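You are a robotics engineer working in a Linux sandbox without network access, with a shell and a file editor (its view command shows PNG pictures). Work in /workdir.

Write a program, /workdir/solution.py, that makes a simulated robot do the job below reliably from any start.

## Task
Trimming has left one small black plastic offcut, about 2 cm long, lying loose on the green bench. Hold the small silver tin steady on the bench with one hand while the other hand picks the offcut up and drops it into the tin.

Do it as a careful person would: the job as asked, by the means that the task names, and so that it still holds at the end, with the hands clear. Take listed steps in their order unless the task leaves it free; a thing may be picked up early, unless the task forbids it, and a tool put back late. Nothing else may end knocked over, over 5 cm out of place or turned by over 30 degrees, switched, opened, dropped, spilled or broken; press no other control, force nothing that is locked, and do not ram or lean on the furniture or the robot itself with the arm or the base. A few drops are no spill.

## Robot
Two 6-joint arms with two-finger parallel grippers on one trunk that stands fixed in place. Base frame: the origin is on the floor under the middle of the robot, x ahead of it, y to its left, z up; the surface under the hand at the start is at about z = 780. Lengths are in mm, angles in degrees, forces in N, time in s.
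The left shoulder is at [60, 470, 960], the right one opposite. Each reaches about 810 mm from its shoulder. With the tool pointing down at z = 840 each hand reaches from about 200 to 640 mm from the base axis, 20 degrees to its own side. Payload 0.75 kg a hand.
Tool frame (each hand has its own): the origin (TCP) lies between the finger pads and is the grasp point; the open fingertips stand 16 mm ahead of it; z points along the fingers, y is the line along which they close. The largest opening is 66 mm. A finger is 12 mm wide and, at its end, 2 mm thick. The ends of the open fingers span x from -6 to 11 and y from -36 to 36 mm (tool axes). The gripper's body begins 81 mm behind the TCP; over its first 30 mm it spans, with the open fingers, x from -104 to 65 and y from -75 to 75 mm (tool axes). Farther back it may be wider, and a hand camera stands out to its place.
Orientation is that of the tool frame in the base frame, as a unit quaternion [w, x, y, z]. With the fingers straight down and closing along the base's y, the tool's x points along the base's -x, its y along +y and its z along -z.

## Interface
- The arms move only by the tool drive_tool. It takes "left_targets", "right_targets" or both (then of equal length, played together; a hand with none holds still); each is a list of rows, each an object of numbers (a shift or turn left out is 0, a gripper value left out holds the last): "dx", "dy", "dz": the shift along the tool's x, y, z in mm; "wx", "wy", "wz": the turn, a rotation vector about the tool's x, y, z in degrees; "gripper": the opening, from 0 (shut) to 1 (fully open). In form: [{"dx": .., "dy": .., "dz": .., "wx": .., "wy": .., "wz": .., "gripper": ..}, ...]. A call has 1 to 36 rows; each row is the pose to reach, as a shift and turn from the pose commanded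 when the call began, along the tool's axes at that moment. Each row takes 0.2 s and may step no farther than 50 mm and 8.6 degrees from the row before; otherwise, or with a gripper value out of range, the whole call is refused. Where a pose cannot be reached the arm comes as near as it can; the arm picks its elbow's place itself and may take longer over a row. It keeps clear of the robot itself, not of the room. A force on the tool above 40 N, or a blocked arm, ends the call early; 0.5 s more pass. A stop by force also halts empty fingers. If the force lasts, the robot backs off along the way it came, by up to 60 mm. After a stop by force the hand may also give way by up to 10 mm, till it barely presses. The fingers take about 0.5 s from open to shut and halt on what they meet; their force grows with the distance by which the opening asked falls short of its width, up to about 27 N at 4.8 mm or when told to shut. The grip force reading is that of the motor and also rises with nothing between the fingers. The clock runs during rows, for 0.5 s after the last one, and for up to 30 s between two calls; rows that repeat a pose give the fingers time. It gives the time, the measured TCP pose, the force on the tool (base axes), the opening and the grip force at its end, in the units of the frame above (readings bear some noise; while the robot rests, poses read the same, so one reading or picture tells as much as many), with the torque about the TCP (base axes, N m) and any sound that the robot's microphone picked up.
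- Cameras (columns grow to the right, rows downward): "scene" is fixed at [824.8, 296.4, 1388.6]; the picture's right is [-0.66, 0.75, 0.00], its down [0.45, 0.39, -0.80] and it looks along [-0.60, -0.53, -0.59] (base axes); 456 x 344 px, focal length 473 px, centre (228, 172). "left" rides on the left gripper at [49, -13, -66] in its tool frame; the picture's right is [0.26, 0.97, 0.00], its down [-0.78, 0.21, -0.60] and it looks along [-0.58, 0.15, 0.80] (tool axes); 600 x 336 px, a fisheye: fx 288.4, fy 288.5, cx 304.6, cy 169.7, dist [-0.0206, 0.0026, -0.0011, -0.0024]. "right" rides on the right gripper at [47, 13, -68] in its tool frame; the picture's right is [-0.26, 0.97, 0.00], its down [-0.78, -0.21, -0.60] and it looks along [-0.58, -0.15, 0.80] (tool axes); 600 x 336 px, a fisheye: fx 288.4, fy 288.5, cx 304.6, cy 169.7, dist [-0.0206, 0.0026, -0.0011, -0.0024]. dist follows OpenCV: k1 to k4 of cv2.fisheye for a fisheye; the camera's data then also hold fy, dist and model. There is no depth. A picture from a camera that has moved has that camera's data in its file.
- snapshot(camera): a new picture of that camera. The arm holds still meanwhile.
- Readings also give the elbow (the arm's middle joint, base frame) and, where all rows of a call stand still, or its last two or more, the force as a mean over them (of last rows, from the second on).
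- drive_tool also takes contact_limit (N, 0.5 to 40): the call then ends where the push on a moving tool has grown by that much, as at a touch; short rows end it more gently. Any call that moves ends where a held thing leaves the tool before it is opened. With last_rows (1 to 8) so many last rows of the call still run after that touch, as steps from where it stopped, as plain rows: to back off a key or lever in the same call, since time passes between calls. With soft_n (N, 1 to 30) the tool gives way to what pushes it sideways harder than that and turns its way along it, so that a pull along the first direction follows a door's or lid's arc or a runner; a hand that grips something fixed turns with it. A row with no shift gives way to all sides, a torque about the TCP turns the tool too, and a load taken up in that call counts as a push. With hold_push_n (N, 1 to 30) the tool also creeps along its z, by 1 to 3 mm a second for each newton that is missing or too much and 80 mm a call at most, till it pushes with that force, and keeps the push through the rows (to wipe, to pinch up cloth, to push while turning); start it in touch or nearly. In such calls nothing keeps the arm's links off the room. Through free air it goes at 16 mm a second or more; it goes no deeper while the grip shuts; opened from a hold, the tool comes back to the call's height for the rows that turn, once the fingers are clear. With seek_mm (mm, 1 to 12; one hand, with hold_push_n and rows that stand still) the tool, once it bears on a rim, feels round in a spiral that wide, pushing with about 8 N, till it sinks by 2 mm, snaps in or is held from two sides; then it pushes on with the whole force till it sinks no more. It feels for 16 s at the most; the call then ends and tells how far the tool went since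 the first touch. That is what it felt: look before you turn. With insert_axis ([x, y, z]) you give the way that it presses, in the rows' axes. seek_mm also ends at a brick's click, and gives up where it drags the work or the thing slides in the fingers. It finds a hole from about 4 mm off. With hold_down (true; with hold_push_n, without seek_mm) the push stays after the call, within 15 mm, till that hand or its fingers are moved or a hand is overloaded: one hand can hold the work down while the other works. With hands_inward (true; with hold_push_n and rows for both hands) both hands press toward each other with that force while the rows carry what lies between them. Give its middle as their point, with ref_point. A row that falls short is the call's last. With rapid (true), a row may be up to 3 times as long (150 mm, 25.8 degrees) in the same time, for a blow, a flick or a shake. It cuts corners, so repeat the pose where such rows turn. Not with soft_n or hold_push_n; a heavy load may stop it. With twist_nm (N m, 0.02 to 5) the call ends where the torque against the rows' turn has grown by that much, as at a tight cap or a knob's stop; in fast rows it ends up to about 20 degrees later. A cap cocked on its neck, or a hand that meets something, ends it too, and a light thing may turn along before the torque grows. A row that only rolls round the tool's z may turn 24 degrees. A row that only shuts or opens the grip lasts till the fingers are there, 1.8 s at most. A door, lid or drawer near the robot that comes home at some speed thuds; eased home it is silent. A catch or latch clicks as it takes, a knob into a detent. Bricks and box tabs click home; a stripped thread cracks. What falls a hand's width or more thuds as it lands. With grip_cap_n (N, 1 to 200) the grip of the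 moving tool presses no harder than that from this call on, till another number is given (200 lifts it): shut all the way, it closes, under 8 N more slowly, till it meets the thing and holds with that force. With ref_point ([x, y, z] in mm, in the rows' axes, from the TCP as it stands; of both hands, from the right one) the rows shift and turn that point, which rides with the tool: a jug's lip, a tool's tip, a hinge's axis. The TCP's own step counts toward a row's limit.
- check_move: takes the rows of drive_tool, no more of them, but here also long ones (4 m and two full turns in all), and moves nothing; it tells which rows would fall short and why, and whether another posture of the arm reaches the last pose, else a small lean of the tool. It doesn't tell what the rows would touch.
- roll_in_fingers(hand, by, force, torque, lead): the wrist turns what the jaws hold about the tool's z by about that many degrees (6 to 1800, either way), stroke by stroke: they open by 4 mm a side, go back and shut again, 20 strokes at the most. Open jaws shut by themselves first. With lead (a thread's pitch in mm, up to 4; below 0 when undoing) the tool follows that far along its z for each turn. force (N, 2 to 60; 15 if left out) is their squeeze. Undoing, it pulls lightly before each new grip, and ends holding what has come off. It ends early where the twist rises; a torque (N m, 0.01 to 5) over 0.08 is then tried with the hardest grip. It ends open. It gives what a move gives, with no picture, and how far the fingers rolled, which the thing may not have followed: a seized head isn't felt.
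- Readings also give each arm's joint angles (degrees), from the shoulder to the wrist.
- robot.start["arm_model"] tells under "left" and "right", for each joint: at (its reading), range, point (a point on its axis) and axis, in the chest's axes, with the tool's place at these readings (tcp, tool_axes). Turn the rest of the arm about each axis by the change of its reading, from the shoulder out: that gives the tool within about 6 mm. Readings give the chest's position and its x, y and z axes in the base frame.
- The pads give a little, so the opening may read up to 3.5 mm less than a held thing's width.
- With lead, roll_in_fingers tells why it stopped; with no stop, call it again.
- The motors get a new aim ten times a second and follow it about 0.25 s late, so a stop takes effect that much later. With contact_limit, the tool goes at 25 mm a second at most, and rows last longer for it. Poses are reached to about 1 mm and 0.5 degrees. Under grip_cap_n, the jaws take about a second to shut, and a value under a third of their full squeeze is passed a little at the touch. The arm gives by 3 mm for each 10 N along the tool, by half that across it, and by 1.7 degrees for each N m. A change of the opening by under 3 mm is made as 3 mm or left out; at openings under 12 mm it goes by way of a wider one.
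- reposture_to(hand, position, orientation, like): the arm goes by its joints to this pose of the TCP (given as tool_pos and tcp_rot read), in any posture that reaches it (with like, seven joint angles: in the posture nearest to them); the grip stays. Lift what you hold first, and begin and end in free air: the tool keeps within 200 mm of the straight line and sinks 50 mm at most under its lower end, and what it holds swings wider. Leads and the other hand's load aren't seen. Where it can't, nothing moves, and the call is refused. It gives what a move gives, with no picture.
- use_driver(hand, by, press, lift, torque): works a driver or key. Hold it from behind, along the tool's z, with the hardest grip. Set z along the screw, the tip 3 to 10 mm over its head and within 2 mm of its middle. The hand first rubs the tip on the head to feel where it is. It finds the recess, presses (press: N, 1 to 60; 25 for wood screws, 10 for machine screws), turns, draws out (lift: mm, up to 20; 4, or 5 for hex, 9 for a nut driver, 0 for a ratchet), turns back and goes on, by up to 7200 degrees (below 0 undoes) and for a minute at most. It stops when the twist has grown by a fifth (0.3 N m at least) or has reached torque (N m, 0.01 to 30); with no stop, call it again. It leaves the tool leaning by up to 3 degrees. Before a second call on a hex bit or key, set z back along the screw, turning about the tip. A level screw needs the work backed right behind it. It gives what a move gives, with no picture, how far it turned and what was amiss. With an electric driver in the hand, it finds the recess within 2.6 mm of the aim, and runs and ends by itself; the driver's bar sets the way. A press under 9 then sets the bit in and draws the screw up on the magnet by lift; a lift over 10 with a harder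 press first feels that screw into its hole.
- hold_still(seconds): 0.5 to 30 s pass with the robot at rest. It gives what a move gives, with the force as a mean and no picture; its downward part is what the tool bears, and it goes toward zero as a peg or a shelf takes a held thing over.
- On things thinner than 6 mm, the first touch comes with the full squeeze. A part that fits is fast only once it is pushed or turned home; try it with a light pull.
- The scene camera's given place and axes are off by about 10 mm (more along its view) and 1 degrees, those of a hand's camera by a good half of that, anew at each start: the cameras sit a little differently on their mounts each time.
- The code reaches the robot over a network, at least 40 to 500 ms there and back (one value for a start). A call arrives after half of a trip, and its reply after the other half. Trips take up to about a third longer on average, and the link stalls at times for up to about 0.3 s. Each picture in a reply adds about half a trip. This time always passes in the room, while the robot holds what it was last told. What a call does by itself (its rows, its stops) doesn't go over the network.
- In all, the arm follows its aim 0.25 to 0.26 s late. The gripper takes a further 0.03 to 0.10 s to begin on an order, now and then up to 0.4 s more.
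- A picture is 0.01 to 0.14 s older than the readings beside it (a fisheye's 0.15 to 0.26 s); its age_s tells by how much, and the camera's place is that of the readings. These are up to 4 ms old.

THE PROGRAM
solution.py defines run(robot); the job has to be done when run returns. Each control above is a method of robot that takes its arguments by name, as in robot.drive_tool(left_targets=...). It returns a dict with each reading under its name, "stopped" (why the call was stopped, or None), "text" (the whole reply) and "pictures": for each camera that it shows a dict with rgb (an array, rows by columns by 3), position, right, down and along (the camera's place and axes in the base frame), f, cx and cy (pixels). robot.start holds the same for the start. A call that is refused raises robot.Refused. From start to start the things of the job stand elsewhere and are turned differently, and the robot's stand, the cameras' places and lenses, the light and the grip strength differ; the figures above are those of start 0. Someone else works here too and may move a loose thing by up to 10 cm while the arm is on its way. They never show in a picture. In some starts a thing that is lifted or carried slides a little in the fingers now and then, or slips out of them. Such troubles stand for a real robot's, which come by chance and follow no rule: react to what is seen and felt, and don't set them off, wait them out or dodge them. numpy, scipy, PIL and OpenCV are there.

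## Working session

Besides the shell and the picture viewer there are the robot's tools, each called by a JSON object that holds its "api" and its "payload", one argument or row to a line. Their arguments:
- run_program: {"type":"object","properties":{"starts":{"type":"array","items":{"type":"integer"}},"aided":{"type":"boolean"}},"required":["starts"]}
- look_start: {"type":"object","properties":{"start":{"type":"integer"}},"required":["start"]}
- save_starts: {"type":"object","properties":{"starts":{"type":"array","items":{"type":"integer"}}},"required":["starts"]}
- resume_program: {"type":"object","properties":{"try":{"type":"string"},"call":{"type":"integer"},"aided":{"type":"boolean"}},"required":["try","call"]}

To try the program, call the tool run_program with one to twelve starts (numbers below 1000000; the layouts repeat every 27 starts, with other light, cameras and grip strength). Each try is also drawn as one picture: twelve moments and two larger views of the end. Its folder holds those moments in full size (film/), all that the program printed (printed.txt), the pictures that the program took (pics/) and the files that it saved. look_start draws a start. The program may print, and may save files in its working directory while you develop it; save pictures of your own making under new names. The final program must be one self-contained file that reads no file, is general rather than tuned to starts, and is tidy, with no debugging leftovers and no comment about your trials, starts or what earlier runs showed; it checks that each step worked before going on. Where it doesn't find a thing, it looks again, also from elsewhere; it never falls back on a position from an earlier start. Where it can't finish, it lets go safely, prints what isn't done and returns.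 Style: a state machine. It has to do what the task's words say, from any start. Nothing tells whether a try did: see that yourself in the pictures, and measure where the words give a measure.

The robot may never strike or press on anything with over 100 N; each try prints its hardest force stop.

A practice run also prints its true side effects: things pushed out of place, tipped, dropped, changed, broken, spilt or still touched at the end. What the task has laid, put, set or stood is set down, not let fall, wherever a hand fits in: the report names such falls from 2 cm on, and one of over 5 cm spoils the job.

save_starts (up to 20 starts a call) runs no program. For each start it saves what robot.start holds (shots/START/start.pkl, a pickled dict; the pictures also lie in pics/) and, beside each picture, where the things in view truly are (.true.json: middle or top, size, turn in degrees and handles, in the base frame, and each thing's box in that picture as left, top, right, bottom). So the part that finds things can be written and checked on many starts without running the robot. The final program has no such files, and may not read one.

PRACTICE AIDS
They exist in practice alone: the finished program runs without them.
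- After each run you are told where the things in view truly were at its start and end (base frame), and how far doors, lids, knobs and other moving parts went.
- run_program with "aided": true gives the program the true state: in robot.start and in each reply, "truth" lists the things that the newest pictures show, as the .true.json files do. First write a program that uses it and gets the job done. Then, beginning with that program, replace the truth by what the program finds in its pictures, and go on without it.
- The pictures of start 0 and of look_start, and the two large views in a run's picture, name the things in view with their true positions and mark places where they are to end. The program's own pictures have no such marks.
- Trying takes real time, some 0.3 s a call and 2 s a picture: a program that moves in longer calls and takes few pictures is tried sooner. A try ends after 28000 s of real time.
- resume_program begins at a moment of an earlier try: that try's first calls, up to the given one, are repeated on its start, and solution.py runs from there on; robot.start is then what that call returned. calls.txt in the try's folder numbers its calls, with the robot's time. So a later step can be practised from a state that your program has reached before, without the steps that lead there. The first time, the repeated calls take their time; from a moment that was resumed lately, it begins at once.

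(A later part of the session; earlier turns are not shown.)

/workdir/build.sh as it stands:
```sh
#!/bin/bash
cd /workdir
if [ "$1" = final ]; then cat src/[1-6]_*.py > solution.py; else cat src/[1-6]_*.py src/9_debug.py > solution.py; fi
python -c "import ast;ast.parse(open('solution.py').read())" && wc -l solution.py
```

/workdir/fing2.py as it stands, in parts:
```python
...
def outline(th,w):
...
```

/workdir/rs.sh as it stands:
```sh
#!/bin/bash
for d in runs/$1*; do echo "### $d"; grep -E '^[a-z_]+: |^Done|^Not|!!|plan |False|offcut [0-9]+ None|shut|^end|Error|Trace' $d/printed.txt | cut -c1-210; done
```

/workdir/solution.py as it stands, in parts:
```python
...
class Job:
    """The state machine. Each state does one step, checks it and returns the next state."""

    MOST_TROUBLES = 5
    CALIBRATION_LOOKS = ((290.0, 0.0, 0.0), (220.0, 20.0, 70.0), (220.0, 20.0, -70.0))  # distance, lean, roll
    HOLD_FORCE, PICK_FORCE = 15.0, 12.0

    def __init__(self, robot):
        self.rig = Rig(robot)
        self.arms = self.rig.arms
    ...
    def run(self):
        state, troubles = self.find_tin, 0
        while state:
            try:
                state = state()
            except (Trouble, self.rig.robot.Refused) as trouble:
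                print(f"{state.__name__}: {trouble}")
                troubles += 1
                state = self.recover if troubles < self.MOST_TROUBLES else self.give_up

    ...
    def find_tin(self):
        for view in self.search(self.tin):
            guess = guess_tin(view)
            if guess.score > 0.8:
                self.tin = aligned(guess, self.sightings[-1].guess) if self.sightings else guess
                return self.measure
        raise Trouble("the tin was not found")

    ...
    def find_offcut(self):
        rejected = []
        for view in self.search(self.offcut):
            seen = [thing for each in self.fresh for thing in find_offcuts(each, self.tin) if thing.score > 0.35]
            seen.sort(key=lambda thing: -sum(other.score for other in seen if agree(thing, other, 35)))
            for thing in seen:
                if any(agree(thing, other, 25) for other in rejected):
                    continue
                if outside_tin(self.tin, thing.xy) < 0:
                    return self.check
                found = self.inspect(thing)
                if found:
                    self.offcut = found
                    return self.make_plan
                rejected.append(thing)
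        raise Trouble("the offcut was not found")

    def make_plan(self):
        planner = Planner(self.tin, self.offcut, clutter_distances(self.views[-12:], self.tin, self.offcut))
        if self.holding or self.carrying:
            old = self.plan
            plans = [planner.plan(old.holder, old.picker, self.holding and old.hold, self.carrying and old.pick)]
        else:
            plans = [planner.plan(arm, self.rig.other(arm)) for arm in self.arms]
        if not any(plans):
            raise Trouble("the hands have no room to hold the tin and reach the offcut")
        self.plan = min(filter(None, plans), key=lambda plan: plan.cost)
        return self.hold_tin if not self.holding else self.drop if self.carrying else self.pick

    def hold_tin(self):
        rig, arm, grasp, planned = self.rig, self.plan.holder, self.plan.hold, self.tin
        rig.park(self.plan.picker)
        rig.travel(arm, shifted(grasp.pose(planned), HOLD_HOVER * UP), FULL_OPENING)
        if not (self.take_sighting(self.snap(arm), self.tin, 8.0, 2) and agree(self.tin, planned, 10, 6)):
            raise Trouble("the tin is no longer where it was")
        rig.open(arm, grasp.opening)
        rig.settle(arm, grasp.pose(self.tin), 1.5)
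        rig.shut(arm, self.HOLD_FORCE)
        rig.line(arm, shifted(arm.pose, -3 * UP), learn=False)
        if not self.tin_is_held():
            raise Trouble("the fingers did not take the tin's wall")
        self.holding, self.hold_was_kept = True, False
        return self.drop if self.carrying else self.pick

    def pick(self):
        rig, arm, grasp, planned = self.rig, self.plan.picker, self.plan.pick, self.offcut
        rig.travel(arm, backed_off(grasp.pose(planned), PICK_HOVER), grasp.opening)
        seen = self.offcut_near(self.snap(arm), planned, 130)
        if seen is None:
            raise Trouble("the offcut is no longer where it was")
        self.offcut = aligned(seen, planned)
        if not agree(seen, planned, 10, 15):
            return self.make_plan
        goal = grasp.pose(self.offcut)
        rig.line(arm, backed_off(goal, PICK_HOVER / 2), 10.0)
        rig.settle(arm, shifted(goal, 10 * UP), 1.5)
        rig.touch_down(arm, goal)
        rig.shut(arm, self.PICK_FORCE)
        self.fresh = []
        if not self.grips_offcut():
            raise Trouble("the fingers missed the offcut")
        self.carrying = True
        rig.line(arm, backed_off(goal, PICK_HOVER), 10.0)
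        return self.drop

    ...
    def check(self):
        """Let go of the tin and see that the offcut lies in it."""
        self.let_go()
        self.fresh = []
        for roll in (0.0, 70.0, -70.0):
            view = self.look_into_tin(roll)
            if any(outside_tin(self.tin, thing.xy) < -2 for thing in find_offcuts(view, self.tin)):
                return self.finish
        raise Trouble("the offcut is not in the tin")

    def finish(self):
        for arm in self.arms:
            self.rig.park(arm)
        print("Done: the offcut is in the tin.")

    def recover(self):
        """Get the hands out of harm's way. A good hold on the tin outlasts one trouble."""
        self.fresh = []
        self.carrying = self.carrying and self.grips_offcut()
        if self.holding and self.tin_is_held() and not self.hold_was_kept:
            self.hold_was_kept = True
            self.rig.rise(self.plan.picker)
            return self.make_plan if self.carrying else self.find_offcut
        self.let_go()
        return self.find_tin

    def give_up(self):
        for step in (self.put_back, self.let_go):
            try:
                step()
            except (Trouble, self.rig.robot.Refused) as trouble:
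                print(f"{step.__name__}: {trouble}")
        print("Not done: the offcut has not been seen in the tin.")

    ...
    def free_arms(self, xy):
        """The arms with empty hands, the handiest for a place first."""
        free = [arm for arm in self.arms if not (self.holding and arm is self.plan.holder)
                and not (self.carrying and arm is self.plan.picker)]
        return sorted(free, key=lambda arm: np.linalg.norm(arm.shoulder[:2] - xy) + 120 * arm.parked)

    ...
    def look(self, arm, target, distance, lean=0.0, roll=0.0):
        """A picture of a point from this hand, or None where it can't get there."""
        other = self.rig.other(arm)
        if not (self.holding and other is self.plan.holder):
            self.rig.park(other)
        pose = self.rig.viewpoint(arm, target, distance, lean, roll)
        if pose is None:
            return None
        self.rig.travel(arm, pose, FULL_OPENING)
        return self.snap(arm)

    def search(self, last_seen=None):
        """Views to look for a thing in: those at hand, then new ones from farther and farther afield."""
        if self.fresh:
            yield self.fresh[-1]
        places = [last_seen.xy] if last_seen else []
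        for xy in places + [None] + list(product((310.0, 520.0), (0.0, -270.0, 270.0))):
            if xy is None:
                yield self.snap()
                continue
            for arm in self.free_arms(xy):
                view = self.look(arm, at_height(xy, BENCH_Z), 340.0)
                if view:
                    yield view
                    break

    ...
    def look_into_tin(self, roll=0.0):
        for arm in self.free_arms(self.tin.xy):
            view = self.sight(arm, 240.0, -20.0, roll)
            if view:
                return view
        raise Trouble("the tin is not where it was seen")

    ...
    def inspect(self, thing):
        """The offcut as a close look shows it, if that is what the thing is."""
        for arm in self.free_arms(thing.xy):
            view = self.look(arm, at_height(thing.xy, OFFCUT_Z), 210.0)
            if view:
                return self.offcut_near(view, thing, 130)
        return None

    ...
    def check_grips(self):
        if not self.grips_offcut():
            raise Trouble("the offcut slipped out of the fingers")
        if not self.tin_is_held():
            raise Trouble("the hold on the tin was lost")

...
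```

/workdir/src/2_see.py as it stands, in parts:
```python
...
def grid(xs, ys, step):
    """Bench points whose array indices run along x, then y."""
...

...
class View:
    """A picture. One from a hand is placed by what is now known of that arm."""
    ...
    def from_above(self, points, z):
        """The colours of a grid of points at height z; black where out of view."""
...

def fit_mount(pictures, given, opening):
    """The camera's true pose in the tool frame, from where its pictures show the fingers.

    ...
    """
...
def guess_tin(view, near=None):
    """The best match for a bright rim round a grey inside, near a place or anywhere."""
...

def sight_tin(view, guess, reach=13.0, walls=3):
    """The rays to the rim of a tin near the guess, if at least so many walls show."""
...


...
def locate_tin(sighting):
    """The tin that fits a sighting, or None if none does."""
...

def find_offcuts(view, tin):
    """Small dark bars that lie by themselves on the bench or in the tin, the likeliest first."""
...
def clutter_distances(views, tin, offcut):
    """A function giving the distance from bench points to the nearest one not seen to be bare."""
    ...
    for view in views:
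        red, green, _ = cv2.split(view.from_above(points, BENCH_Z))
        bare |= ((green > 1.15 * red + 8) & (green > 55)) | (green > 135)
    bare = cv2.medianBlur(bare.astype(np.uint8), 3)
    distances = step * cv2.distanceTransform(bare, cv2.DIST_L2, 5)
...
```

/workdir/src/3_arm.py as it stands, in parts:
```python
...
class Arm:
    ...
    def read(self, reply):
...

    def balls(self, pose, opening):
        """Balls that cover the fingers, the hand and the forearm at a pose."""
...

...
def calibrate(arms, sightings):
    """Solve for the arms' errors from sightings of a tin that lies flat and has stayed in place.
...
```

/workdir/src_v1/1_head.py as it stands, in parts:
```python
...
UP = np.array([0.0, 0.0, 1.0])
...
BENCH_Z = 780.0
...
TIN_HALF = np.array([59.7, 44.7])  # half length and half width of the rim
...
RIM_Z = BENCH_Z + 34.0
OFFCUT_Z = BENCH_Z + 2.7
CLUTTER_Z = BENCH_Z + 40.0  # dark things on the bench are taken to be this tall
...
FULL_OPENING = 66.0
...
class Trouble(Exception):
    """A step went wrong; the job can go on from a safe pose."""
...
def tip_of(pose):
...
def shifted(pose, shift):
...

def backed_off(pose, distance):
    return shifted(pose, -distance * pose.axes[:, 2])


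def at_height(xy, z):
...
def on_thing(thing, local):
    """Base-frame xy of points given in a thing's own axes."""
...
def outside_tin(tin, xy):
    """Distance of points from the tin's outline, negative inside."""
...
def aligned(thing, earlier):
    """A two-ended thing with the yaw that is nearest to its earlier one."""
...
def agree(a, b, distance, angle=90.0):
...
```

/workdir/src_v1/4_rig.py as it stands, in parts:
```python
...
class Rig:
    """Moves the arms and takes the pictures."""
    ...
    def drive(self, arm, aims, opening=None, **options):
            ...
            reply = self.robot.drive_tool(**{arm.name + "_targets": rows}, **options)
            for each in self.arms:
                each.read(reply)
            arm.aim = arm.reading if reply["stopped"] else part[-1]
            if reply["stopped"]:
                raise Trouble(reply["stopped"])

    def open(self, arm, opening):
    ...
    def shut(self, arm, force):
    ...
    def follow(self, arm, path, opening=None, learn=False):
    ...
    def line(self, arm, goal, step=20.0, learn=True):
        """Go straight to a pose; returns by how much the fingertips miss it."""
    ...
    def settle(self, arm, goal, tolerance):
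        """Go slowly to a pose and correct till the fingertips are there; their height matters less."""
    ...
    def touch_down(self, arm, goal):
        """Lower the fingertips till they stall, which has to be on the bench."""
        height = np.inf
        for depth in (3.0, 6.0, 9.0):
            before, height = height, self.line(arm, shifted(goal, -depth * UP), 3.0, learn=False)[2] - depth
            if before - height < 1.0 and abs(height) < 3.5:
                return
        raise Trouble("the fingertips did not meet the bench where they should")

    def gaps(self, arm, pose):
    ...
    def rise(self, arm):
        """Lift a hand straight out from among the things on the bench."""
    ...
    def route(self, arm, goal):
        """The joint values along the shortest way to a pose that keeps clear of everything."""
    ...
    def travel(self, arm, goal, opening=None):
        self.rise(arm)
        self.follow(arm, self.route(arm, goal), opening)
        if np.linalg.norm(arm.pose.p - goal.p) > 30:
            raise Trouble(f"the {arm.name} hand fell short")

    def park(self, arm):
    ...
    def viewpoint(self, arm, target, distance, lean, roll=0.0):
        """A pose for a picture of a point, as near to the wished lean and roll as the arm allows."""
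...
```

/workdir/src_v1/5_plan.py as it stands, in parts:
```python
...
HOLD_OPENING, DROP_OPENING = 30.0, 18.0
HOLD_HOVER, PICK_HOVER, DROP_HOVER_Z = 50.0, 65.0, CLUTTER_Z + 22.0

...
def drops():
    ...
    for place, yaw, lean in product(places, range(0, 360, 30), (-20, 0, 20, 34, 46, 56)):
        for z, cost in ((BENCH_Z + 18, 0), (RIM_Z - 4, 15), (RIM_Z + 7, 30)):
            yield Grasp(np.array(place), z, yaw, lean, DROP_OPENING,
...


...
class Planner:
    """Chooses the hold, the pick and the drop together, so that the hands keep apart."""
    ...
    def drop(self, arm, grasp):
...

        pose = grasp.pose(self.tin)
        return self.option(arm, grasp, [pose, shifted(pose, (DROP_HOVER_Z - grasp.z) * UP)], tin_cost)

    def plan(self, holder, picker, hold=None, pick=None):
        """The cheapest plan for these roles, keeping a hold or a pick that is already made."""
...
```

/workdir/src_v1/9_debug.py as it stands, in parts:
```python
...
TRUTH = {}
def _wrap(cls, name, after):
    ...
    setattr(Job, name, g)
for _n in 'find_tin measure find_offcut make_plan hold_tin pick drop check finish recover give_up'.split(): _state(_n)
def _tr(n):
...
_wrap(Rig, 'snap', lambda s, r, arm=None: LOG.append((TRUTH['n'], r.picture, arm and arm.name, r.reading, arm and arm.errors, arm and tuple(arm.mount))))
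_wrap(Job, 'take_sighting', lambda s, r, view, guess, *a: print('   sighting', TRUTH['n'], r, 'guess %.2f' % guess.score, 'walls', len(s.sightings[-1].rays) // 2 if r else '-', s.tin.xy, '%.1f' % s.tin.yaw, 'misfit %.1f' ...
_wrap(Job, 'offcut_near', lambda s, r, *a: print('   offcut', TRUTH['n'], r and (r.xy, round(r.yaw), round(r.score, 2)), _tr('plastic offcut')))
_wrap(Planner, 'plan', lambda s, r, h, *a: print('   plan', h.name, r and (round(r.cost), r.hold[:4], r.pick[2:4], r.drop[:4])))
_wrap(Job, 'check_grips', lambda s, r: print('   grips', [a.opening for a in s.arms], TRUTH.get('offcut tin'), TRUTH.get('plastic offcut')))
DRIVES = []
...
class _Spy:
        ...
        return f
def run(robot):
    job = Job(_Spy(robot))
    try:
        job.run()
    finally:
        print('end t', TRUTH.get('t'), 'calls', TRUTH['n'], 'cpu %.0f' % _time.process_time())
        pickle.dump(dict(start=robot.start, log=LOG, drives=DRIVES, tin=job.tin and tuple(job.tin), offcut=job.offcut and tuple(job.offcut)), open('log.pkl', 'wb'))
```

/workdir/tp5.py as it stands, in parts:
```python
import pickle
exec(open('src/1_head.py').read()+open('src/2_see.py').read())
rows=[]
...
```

View /tmp/a.png

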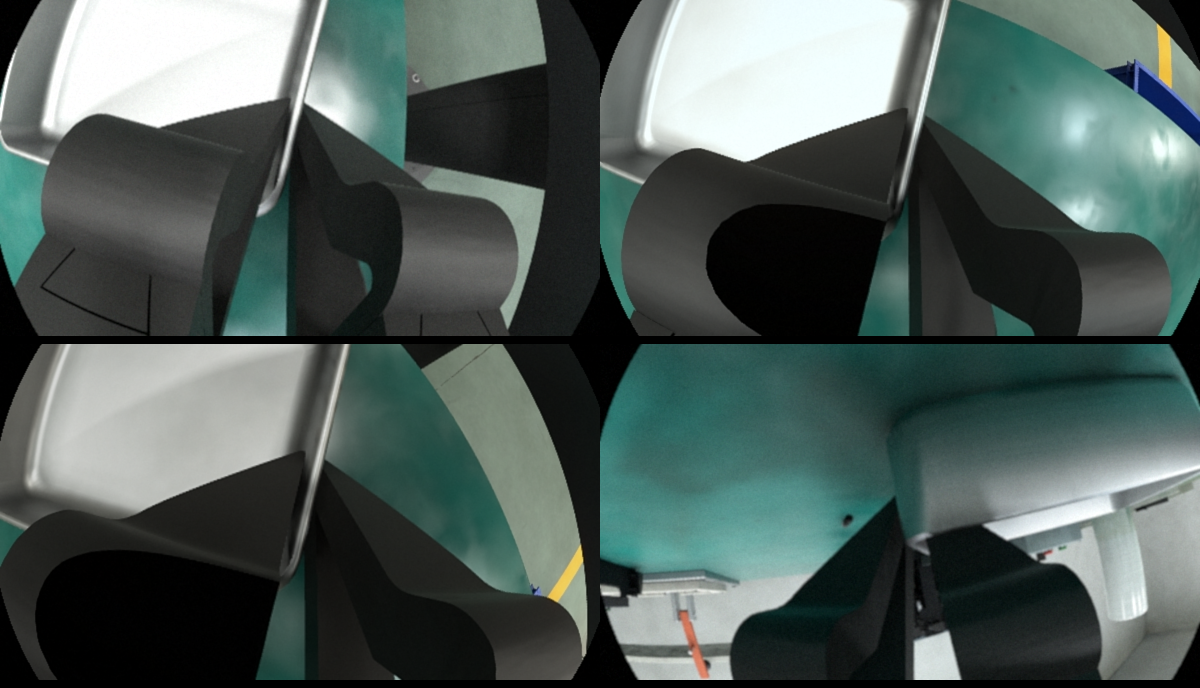

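```bash
cd /workdir && python - <<'E'
def sub(path, old, new):
    s=open(path).read(); assert s.count(old)==1,(path,old,s.count(old)); open(path,'w').write(s.replace(old,new))

sub('src/2_see.py','''def find_offcuts(view, tin):''','''def is_green(colours):
    red, green, _ = cv2.split(colours)
    return (green > 1.15 * red + 8) & (green > 55)


def tin_is_there(view, tin):
    """Whether the bench does not show inside the tin's outline."""
    half = TIN_HALF - 7
    colours = view.from_above(on_thing(tin, grid((-half[0], half[0]), (-half[1], half[1]), 3.0)), RIM_Z)
    return is_green(colours).sum() <= 0.05 * (colours[..., 1] > 55).sum()


def find_offcuts(view, tin):''')
sub('src/2_see.py','''        red, green, _ = cv2.split(view.from_above(points, BENCH_Z))
        bare |= ((green > 1.15 * red + 8) & (green > 55)) | (green > 135)
''','''        colours = view.from_above(points, BENCH_Z)
        bare |= is_green(colours) | (colours[..., 1] > 135)
''')

sub('src/4_rig.py','''            for each in self.arms:
                each.read(reply)
            arm.aim = arm.reading if reply["stopped"] else part[-1]
            if reply["stopped"]:
                raise Trouble(reply["stopped"])
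''','''            arm.aim = part[-1]
            for each in self.arms:
                each.read(reply)
                if reply["stopped"]:  # a stop puts both arms' commanded poses where they are
                    each.aim = each.reading
            if reply["stopped"]:
                raise Trouble(reply["stopped"])
            if "approached as far as" in reply["text"]:
                arm.aim = arm.reading - arm.lag.mean(0)
                raise Trouble(f"the {arm.name} hand fell short")
''')
sub('src/4_rig.py','''        """Lower the fingertips till they stall, which has to be on the bench."""
        height = np.inf
        for depth in (3.0, 6.0, 9.0):
            before, height = height, self.line(arm, shifted(goal, -depth * UP), 3.0, learn=False)[2] - depth
            if before - height < 1.0 and abs(height) < 3.5:
                return
        raise Trouble("the fingertips did not meet the bench where they should")
''','''        """Lower the fingertips till they are at the bench's height or stall on it."""
        height = np.inf
        for depth in (1.5, 3.5, 5.5):
            before, height = height, self.line(arm, shifted(goal, -depth * UP), 3.0, learn=False)[2] - depth
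            if height < 0 or before - height < 0.7:
                break
        if height > 3.7:
            raise Trouble("the fingertips met something above the bench")

    def enter_tin(self, arm, goal, tolerance):
        """Go down from just over the tin to a pose in it, feeling for the rim on the way."""
        if self.line(arm, at_tip_height(goal, max(RIM_Z - 7, tip_of(goal)[2])), 5.0, learn=False)[2] > 4.5:
            raise Trouble(f"the {arm.name} hand came down on the tin's rim")
        self.settle(arm, goal, tolerance)
''')
sub('src/4_rig.py','''        self.follow(arm, self.route(arm, goal), opening)
        if np.linalg.norm(arm.pose.p - goal.p) > 30:
            raise Trouble(f"the {arm.name} hand fell short")
''','''        self.follow(arm, self.route(arm, goal), opening)
        if np.linalg.norm(arm.pose.p - goal.p) > 30:
            raise Trouble(f"the {arm.name} hand does not get to its place")
''')
sub('src/1_head.py','''def backed_off(''','''def at_tip_height(pose, z):
    return shifted(pose, (z - tip_of(pose)[2]) * UP)


def backed_off(''')
E
cat > src/6_job.py <<'E'
# ---------------------------------------------------------------- the job

class Job:
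    """The state machine. Each state does one step, checks it and returns the next state."""

    MOST_TROUBLES = 12
    HOLD_FORCE, PICK_FORCE = 15.0, 20.0
    # Distance, lean and roll of the looks at the tin that measure an arm; three good ones are enough.
    CALIBRATION_LOOKS = ((290.0, 0.0, 0.0), (220.0, 20.0, 70.0), (220.0, 20.0, -70.0),
                         (250.0, 10.0, 40.0), (250.0, 10.0, -40.0))

    def __init__(self, robot):
        self.rig = Rig(robot)
        self.arms = self.rig.arms
        self.views = []
        self.fresh = [View(robot.start["pictures"]["scene"])]  # the views since things last changed
        self.tin = self.offcut = self.plan = None
        self.calibrated = self.holding = self.carrying = self.lifted = self.hold_was_kept = False

    def run(self):
        state, troubles = self.find_tin, 0
        while state:
            try:
                state = state()
            except (Trouble, self.rig.robot.Refused) as trouble:
                print(f"{state.__name__}: {trouble}")
                troubles += 1
                state = self.recover if troubles < self.MOST_TROUBLES else self.give_up

    # States

    def find_tin(self):
        for view in self.search(self.tin):
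            guess = guess_tin(view)
            if guess.score > 0.8:
                self.tin = guess
                return self.measure_tin if self.calibrated else self.measure_arms
        raise Trouble("the tin was not found")

    def measure_arms(self):
        sightings = []
        for arm in self.arms:
            good = 0
            for look in self.CALIBRATION_LOOKS:
                sighting = self.sight(arm, *look) if good < 3 else None
                tin = sighting and calibrate(self.arms, sightings + [sighting])
                if tin:
                    self.tin, good = tin, good + 1
                    sightings.append(sighting)
            if good < 2:
                raise Trouble(f"the {arm.name} hand did not get two looks at the tin that agree")
        self.calibrated = True
        return self.find_offcut

    def measure_tin(self):
        self.look_into_tin()
        return self.make_plan if self.carrying else self.find_offcut

    def find_offcut(self):
        rejected = []
        for _ in self.search(self.offcut):
            seen = [thing for view in self.fresh for thing in find_offcuts(view, self.tin) if thing.score > 0.35]
            seen.sort(key=lambda thing: -sum(other.score for other in seen if agree(thing, other, 35)))
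            for thing in seen:
                if outside_tin(self.tin, thing.xy) < 0:
                    if self.lifted:
                        return self.check
                elif not any(agree(thing, other, 25) for other in rejected):
                    found = self.inspect(thing)
                    if found:
                        self.offcut = found
                        return self.make_plan
                    rejected.append(thing)
        raise Trouble("the offcut was not found")

    def make_plan(self):
        planner = Planner(self.tin, self.offcut, clutter_distances(self.views[-12:], self.tin, self.offcut))
        if self.holding or self.carrying:
            old = self.plan
            plans = [planner.plan(old.holder, old.picker, self.holding and old.hold, self.carrying and old.pick)]
        else:
            plans = [planner.plan(arm, self.rig.other(arm)) for arm in self.arms]
        if not any(plans):
            raise Trouble("the hands have no room to hold the tin and reach the offcut")
        self.plan = min(filter(None, plans), key=lambda plan: plan.cost)
        return self.hold_tin if not self.holding else self.drop if self.carrying else self.pick

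    def hold_tin(self):
        rig, arm, grasp = self.rig, self.plan.holder, self.plan.hold
        rig.park(self.plan.picker)
        rig.travel(arm, shifted(grasp.pose(self.tin), HOLD_HOVER * UP), FULL_OPENING)
        sighting = sight_tin(self.snap(arm), self.tin, 8.0, 2)
        seen = sighting and locate_tin(sighting)
        if not (seen and agree(seen, self.tin, 10, 6)):
            raise Trouble("the tin is no longer where it was")
        self.tin, goal = seen, grasp.pose(seen)
        rig.open(arm, grasp.opening)
        rig.settle(arm, at_tip_height(goal, OVER_RIM_Z), 2.0)
        if not tin_is_there(rig.snap(arm), self.tin):
            raise Trouble("the tin is no longer under the fingers")
        rig.enter_tin(arm, goal, 1.5)
        rig.shut(arm, self.HOLD_FORCE)
        rig.line(arm, shifted(arm.pose, -3 * UP), learn=False)
        if not self.tin_is_held():
            raise Trouble("the fingers did not take the tin's wall")
        self.holding, self.hold_was_kept = True, False
        return self.drop if self.carrying else self.pick

    def pick(self):
        rig, arm, grasp, planned = self.rig, self.plan.picker, self.plan.pick, self.offcut
        rig.travel(arm, backed_off(grasp.pose(planned), PICK_HOVER), grasp.opening)
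        seen = self.offcut_near(self.snap(arm), planned)
        if seen is None:
            raise Trouble("the offcut is no longer where it was")
        self.offcut = aligned(seen, planned)
        if not agree(seen, planned, 10, 15):
            return self.make_plan
        goal = grasp.pose(self.offcut)
        rig.line(arm, backed_off(goal, PICK_HOVER / 2), 10.0)
        rig.settle(arm, shifted(goal, 10 * UP), 1.5)
        rig.touch_down(arm, goal)
        rig.shut(arm, self.PICK_FORCE)
        if not self.grips_offcut():
            raise Trouble("the fingers missed the offcut")
        self.carrying = self.lifted = True
        rig.line(arm, backed_off(goal, PICK_HOVER), 10.0)
        return self.drop

    def drop(self):
        rig, arm, grasp = self.rig, self.plan.picker, self.plan.drop
        goal = grasp.pose(self.tin)
        self.check_grips()
        rig.travel(arm, at_tip_height(goal, DROP_HOVER_Z))
        self.check_grips()
        rig.settle(arm, at_tip_height(goal, OVER_RIM_Z), 2.5)
        if grasp.z < RIM_Z:
            rig.enter_tin(arm, goal, 3.0)
        self.check_grips()
        rig.open(arm, max(grasp.opening, arm.opening + 8))
        self.carrying = False
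        rig.park(arm)
        return self.check

    def check(self):
        """Let go of the tin and see that the offcut lies in it."""
        self.let_go()
        for roll in (0.0, 70.0, -70.0):
            seen = find_offcuts(self.look_into_tin(roll), self.tin)
            if any(thing.score > 0.4 and outside_tin(self.tin, thing.xy) < -2 for thing in seen):
                return self.finish
        raise Trouble("the offcut is not in the tin")

    def finish(self):
        self.clear_hands()
        print("Done: the offcut is in the tin.")

    def recover(self):
        """Get the hands out of harm's way. A good hold on the tin outlasts one trouble."""
        self.fresh = []
        self.carrying = self.carrying and self.grips_offcut()
        if self.holding and self.tin_is_held() and not self.hold_was_kept:
            self.hold_was_kept = True
            self.withdraw(self.plan.picker)
            return self.make_plan if self.carrying else self.find_offcut
        self.let_go()
        return self.find_tin

    def give_up(self):
        for step in (self.put_back, self.let_go, self.clear_hands):
            try:
                step()
            except (Trouble, self.rig.robot.Refused) as trouble:
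                print(f"{step.__name__}: {trouble}")
        print("Not done: the offcut has not been seen in the tin.")

    # Looking

    def free_arms(self, xy):
        """The arms with empty hands, the handiest for a place first."""
        free = [arm for arm in self.arms if not (self.holding and arm is self.plan.holder)
                and not (self.carrying and arm is self.plan.picker)]
        return sorted(free, key=lambda arm: np.linalg.norm(arm.shoulder[:2] - xy) + 120 * arm.parked)

    def snap(self, arm=None):
        view = self.rig.snap(arm)
        self.fresh.append(view)
        if arm:
            self.views.append(view)
            arm.learn_mount(view.picture)
        return view

    def look(self, arm, target, distance, lean=0.0, roll=0.0):
        """A picture of a point from this hand, or None where it can't get there."""
        other = self.rig.other(arm)
        if not (self.holding and other is self.plan.holder):
            self.rig.park(other)
        pose = self.rig.viewpoint(arm, target, distance, lean, roll)
        if pose is None:
            return None
        self.rig.travel(arm, pose, FULL_OPENING)
        return self.snap(arm)

    def search(self, last_seen):
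        """Views to look for a thing in: those at hand, then new ones from farther and farther afield."""
        if self.fresh:
            yield self.fresh[-1]
        places = [last_seen.xy] if last_seen else []
        for xy in places + [None] + list(product((310.0, 520.0), (0.0, -270.0, 270.0))):
            if xy is None:
                yield self.snap()
                continue
            for arm in self.free_arms(xy):
                view = self.look(arm, at_height(xy, BENCH_Z), 340.0)
                if view:
                    yield view
                    break

    def sight(self, arm, distance, lean, roll):
        """A sighting of the tin from this hand, which aims anew if the tin is off to one side."""
        for _ in range(2):
            view = self.look(arm, at_height(self.tin.xy, RIM_Z), distance, lean, roll)
            if view is None:
                return None
            guess = aligned(guess_tin(view, self.tin.xy), self.tin)
            sighting = sight_tin(view, guess, 13.0, 3) if guess.score > 0.75 else None
            if sighting or guess.score < 0.5 or agree(guess, self.tin, 15):
                return sighting
            self.tin = guess
        return None

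    def look_into_tin(self, roll=0.0):
        """Measure the tin's place from above; returns the view."""
        for arm in self.free_arms(self.tin.xy):
            sighting = self.sight(arm, 240.0, -20.0, roll)
            seen = sighting and locate_tin(sighting)
            if seen:
                self.tin = seen
                return sighting.view
        raise Trouble("the tin is not where it was seen")

    def offcut_near(self, view, expected):
        near = [thing for thing in find_offcuts(view, self.tin)
                if agree(thing, expected, 130) and outside_tin(self.tin, thing.xy) > 0]
        return near[0] if near and near[0].score > 0.5 else None

    def inspect(self, thing):
        """The offcut as a close look shows it, if that is what the thing is."""
        for arm in self.free_arms(thing.xy):
            view = self.look(arm, at_height(thing.xy, OFFCUT_Z), 210.0)
            if view:
                return self.offcut_near(view, thing)
        return None

    # Gripping

    def tin_is_held(self):
        return 0.8 < self.plan.holder.opening < 5.0

    def grips_offcut(self):
        return 1.5 < self.plan.picker.opening < self.plan.pick.opening - 8

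    def check_grips(self):
        if not self.grips_offcut():
            raise Trouble("the offcut slipped out of the fingers")
        if not self.tin_is_held():
            raise Trouble("the hold on the tin was lost")

    def withdraw(self, arm):
        """Open a hand, unless it carries the offcut, and lift it clear."""
        if arm.opening < DROP_OPENING - 2 and not (self.carrying and arm is self.plan.picker):
            self.rig.open(arm, DROP_OPENING)
        self.rig.rise(arm)

    def let_go(self):
        self.holding, self.fresh = False, []
        for arm in self.arms:
            self.withdraw(arm)

    def put_back(self):
        if self.carrying:
            arm, goal = self.plan.picker, self.plan.pick.pose(self.offcut)
            self.rig.travel(arm, backed_off(goal, PICK_HOVER))
            self.rig.settle(arm, shifted(goal, 3 * UP), 3.0)
            self.rig.open(arm, self.plan.pick.opening)
            self.carrying = False

    def clear_hands(self):
        for arm in self.arms:
            self.rig.park(arm)


def run(robot):
    Job(robot).run()
E
python - <<'E'
def sub(path, old, new):
    s=open(path).read(); assert s.count(old)==1,(path,old,s.count(old)); open(path,'w').write(s.replace(old,new))
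import os; os.chdir('/workdir')
sub('src/3_arm.py','''    def balls(self, pose, opening):''','''    def learn_mount(self, picture):
        if self.wide_open and self.mount_fit < 0.9:
            self.finger_pictures.append(picture)
            mount, fit = fit_mount(self.finger_pictures, self.given_mount, FULL_OPENING)
            if fit > self.mount_fit:
                self.mount, self.mount_fit = mount, fit

    def balls(self, pose, opening):''')
sub('src/2_see.py','def sight_tin(view, guess, reach=13.0, walls=3):','def sight_tin(view, guess, reach, walls):')
sub('src/5_plan.py','HOLD_HOVER, PICK_HOVER, DROP_HOVER_Z = 50.0, 65.0, CLUTTER_Z + 22.0','HOLD_HOVER, PICK_HOVER = 50.0, 65.0\nOVER_RIM_Z, DROP_HOVER_Z = RIM_Z + 8.0, CLUTTER_Z + 22.0')
sub('src/5_plan.py','(RIM_Z + 7, 30)','(OVER_RIM_Z, 30)')
sub('src/5_plan.py','shifted(pose, (DROP_HOVER_Z - grasp.z) * UP)','at_tip_height(pose, DROP_HOVER_Z)')
s=open('src/9_debug.py').read()
s=s.replace('find_tin measure find_offcut','find_tin measure_arms measure_tin find_offcut')
a=s.index("_wrap(Job, 'take_sighting'"); b=s.index("_wrap(Job, 'offcut_near'")
s=s[:a]+'''def _fn(name, after):
    f = globals()[name]
    def g(*a):
        r = f(*a); after(r, *a); return r
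    globals()[name] = g
def _tin(r, s): print('   sighting', TRUTH['n'], bool(r), 'guess %.2f' % s.guess.score, 'walls', len(s.rays) // 2, (r or s.guess).xy, '%.1f' % (r or s.guess).yaw, 'misfit 0', _tr('offcut tin'), s.view.arm.errors, 'mount %.2f' % s.view.arm.mount_fit)
_fn('calibrate', lambda r, arms, ss: _tin(r, ss[-1]))
_fn('locate_tin', _tin)
_fn('sight_tin', lambda r, v, g, *a: r or print('   no walls', TRUTH['n'], g, _tr('offcut tin')))
_fn('tin_is_there', lambda r, *a: print('   there', TRUTH['n'], r, _tr('offcut tin')))
'''+s[b:]
s=s.replace("TRUTH.get('offcut tin'), TRUTH.get('plastic offcut')))","_tr('offcut tin'), _tr('plastic offcut')))")
s=s.replace('''def run(robot):
    job = Job(_Spy(robot))
    try:
        job.run()
    finally:
        print('end t', TRUTH.get('t'), 'calls', TRUTH['n'], 'cpu %.0f' % _time.process_time())
''','''def run(robot):
    import io, contextlib, re
    job = Job(_Spy(robot)); out = io.StringIO()
    try:
        with contextlib.redirect_stdout(out): job.run()
    finally:
        open('full.txt', 'w').write(out.getvalue())
        for l in out.getvalue().split('\\n'):
            if re.match(r'[a-z_]+: |Done|Not|   !!|   shut', l): print(l[:200])
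        print('end t', TRUTH.get('t'), 'calls', TRUTH['n'], 'cpu %.0f' % _time.process_time())
''')
open('src/9_debug.py','w').write(s)
E
sed -i 's/printed.txt/full.txt/' rs.sh; ./build.sh
```

```text
1237 solution.py
```

{"api": "run_program", "payload": {
  "starts": [11,12,3,16,19,21],
  "aided": true
}}

```text
start 11: the program ran to its end; ended at 101 s after 50 calls; force stops 0; side effects: none; picture: runs/012_start11/film.png
truly, at the start (base frame, mm): offcut tin middle [315.0, 84.0, 797.0], turned 149.0 degrees; plastic offcut middle [262.0, -233.0, 783.0], turned 159.0 degrees; black nipper handle middle [556.0, 49.0, 785.0], turned to 20.0 degrees (shut 0.0, open 20.0); sprue nippers middle [563.0, 7.0, 785.0], turned 6.0 degrees; plastic frame middle [555.0, -143.0, 798.0], turned -94.0 degrees
truly, at the end (base frame, mm): offcut tin middle [315.0, 83.0, 797.0], turned 149.0 degrees; plastic offcut middle [296.0, 78.0, 787.0], turned 176.0 degrees; top drawer middle [376.0, -475.0, 650.0], slid to 0.0 (shut 0.0, open 380.0); plastic frame middle [555.0, -143.0, 798.0], turned -94.0 degrees; blue wiping cloth middle [565.0, -520.0, 783.0], its own corners [[501.0, -463.0, 781.0], [500.0, -469.0, 783.0], [503.0, -469.0, 784.0], [506.0, -464.0, 786.0]], 27% lying open
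truly, parts that move: black nipper handle turns from 0 (shut) to 20 (open) degrees: 20 at the start, 20 to 20 on the way, 20 at the end; top drawer slides from 0 (shut) to 380 (open) mm: 0 at the start, 0 to 0 on the way, 0 at the end; middle drawer slides from 0 (shut) to 380 (open) mm: 0 at the start, 0 to 0 on the way, 0 at the end
   shut l width 2.2 tip [356.1 128.  797.2] F [-18.6, 17.0, 1.7]
   shut r width 4.2 tip [ 261.7 -231.1  779.1] F [-0.7, -1.5, 12.9]
Done: the offcut is in the tin.
end t 100.7 calls 50 cpu 8

start 12: the program ran to its end; ended at 91 s after 48 calls; force stops 0; side effects: none; picture: runs/012_start12/film.png
truly, at the start (base frame, mm): offcut tin middle [409.0, -39.0, 797.0], turned -145.0 degrees; plastic offcut middle [291.0, -218.0, 783.0], turned 68.0 degrees; black nipper handle middle [606.0, -8.0, 785.0], turned to 20.0 degrees (shut 0.0, open 20.0); sprue nippers middle [613.0, -49.0, 785.0], turned 6.0 degrees; plastic frame middle [605.0, -193.0, 798.0], turned -94.0 degrees; blue wiping cloth middle [615.0, -570.0, 783.0], its own corners [[551.0, -513.0, 781.0], [550.0, -519.0, 783.0], [553.0, -519.0, 784.0], [556.0, -514.0, 786.0]], 27% lying open
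truly, at the end (base frame, mm): offcut tin middle [409.0, -35.0, 797.0], turned -145.0 degrees; plastic offcut middle [413.0, -73.0, 787.0], turned 125.0 degrees
truly, parts that move: black nipper handle turns from 0 (shut) to 20 (open) degrees: 20 at the start, 20 to 20 on the way, 20 at the end; top drawer slides from 0 (shut) to 380 (open) mm: 0 at the start, 0 to 0 on the way, 0 at the end
   shut l width 2.4 tip [380.5  19.8 795.2] F [2.1, -3.3, 5.1]
   shut r width 4.0 tip [ 292.6 -216.6  780.1] F [1.7, 3.4, 12.0]
Done: the offcut is in the tin.
end t 90.9 calls 48 cpu 8

start 3: the program ran to its end; ended at 96 s after 49 calls; force stops 0; side effects: none; picture: runs/012_start3/film.png
truly, at the start (base frame, mm): offcut tin middle [354.0, 80.0, 797.0], turned 13.0 degrees; plastic offcut middle [516.0, -60.0, 783.0], turned -87.0 degrees; plastic frame middle [605.0, -193.0, 798.0], turned -94.0 degrees
truly, at the end (base frame, mm): offcut tin middle [354.0, 79.0, 797.0], turned 13.0 degrees; plastic offcut middle [343.0, 60.0, 787.0], turned 11.0 degrees; plastic frame middle [605.0, -193.0, 798.0], turned -94.0 degrees
truly, parts that move: black nipper handle turns from 0 (shut) to 20 (open) degrees: 20 at the start, 20 to 20 on the way, 20 at the end; gauge switch slides from 0 (shut) to 18 (open) mm: 0 at the start, 0 to 0 on the way, 0 at the end
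   shut l width 2.2 tip [351.1 133.9 795.8] F [-1.9, 2.0, 5.6]
   shut r width 4.1 tip [513.1 -64.  781.9] F [-13.4, -11.4, 7.0]
Done: the offcut is in the tin.
end t 95.5 calls 49 cpu 8

start 16: the program ran to its end; ended at 106 s after 52 calls; force stops 0; side effects: none; picture: runs/012_start16/film.png
truly, at the start (base frame, mm): offcut tin middle [447.0, 79.0, 797.0], turned -96.0 degrees; plastic offcut middle [466.0, -316.0, 783.0], turned 124.0 degrees; black nipper handle middle [606.0, 54.0, 785.0], turned to 20.0 degrees (shut 0.0, open 20.0); sprue nippers middle [613.0, 12.0, 785.0], turned 6.0 degrees
truly, at the end (base frame, mm): offcut tin middle [446.0, 79.0, 797.0], turned -95.0 degrees; plastic offcut middle [432.0, 68.0, 787.0], turned -125.0 degrees
truly, parts that move: black nipper handle turns from 0 (shut) to 20 (open) degrees: 20 at the start, 20 to 20 on the way, 20 at the end; gauge switch slides from 0 (shut) to 18 (open) mm: 0 at the start, 0 to 0 on the way, 0 at the end; kitchen scale tare button slides from 0 (shut) to 2 (open) mm: -0 at the start, -0 to -0 on the way, -0 at the end
   shut l width 2.6 tip [502.9  89.6 796.6] F [4.3, -2.6, -1.3]
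   shut r width 4.3 tip [ 466.4 -309.8  781. ] F [-13.0, -6.3, 16.1]
Done: the offcut is in the tin.
end t 105.9 calls 52 cpu 7

start 19: the program ran to its end; ended at 93 s after 50 calls; force stops 0; side effects: none; picture: runs/012_start19/film.png
truly, at the start (base frame, mm): offcut tin middle [400.0, 74.0, 797.0], turned 60.0 degrees; plastic offcut middle [368.0, -260.0, 783.0], turned -9.0 degrees; plastic frame middle [605.0, -193.0, 798.0], turned -94.0 degrees; sprue nippers middle [613.0, -34.0, 785.0], turned 6.0 degrees; black nipper handle middle [606.0, 7.0, 785.0], turned to 20.0 degrees (shut 0.0, open 20.0)
truly, at the end (base frame, mm): offcut tin middle [401.0, 73.0, 797.0], turned 60.0 degrees; plastic offcut middle [404.0, 49.0, 787.0], turned 59.0 degrees; plastic frame middle [605.0, -193.0, 798.0], turned -94.0 degrees
truly, parts that move: black nipper handle turns from 0 (shut) to 20 (open) degrees: 20 at the start, 20 to 20 on the way, 20 at the end; top drawer slides from 0 (shut) to 380 (open) mm: 0 at the start, 0 to 0 on the way, 0 at the end; gauge switch slides from 0 (shut) to 18 (open) mm: 0 at the start, 0 to 0 on the way, 0 at the end; middle drawer slides from 0 (shut) to 380 (open) mm: 0 at the start, 0 to 0 on the way, 0 at the end
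   shut l width 2.4 tip [356.1 113.8 797.7] F [-0.8, -0.1, 6.1]
   shut r width 4.3 tip [ 370.2 -257.6  780.6] F [-5.6, -1.9, 16.5]
Done: the offcut is in the tin.
end t 93.4 calls 50 cpu 7

start 21: the program ran to its end; ended at 102 s after 50 calls; force stops 0; side effects: none; picture: runs/012_start21/film.png
truly, at the start (base frame, mm): offcut tin middle [390.0, -49.0, 797.0], turned -5.0 degrees; plastic offcut middle [324.0, -202.0, 783.0], turned -137.0 degrees; black nipper handle middle [606.0, 9.0, 785.0], turned to 20.0 degrees (shut 0.0, open 20.0); sprue nippers middle [613.0, -33.0, 785.0], turned 6.0 degrees; plastic frame middle [605.0, -243.0, 798.0], turned -94.0 degrees
truly, at the end (base frame, mm): offcut tin middle [389.0, -49.0, 797.0], turned -5.0 degrees; plastic offcut middle [386.0, -79.0, 787.0], turned -95.0 degrees; plastic frame middle [605.0, -243.0, 798.0], turned -94.0 degrees
truly, parts that move: black nipper handle turns from 0 (shut) to 20 (open) degrees: 20 at the start, 20 to 20 on the way, 20 at the end; top drawer slides from 0 (shut) to 380 (open) mm: 0 at the start, 0 to 0 on the way, 0 at the end
   shut l width 2.3 tip [434.7 -26.2 795.2] F [-5.7, 6.1, 3.4]
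   shut r width 4.2 tip [ 328.6 -206.7  780.2] F [3.5, -3.1, 18.1]
Done: the offcut is in the tin.
end t 101.8 calls 50 cpu 8
```

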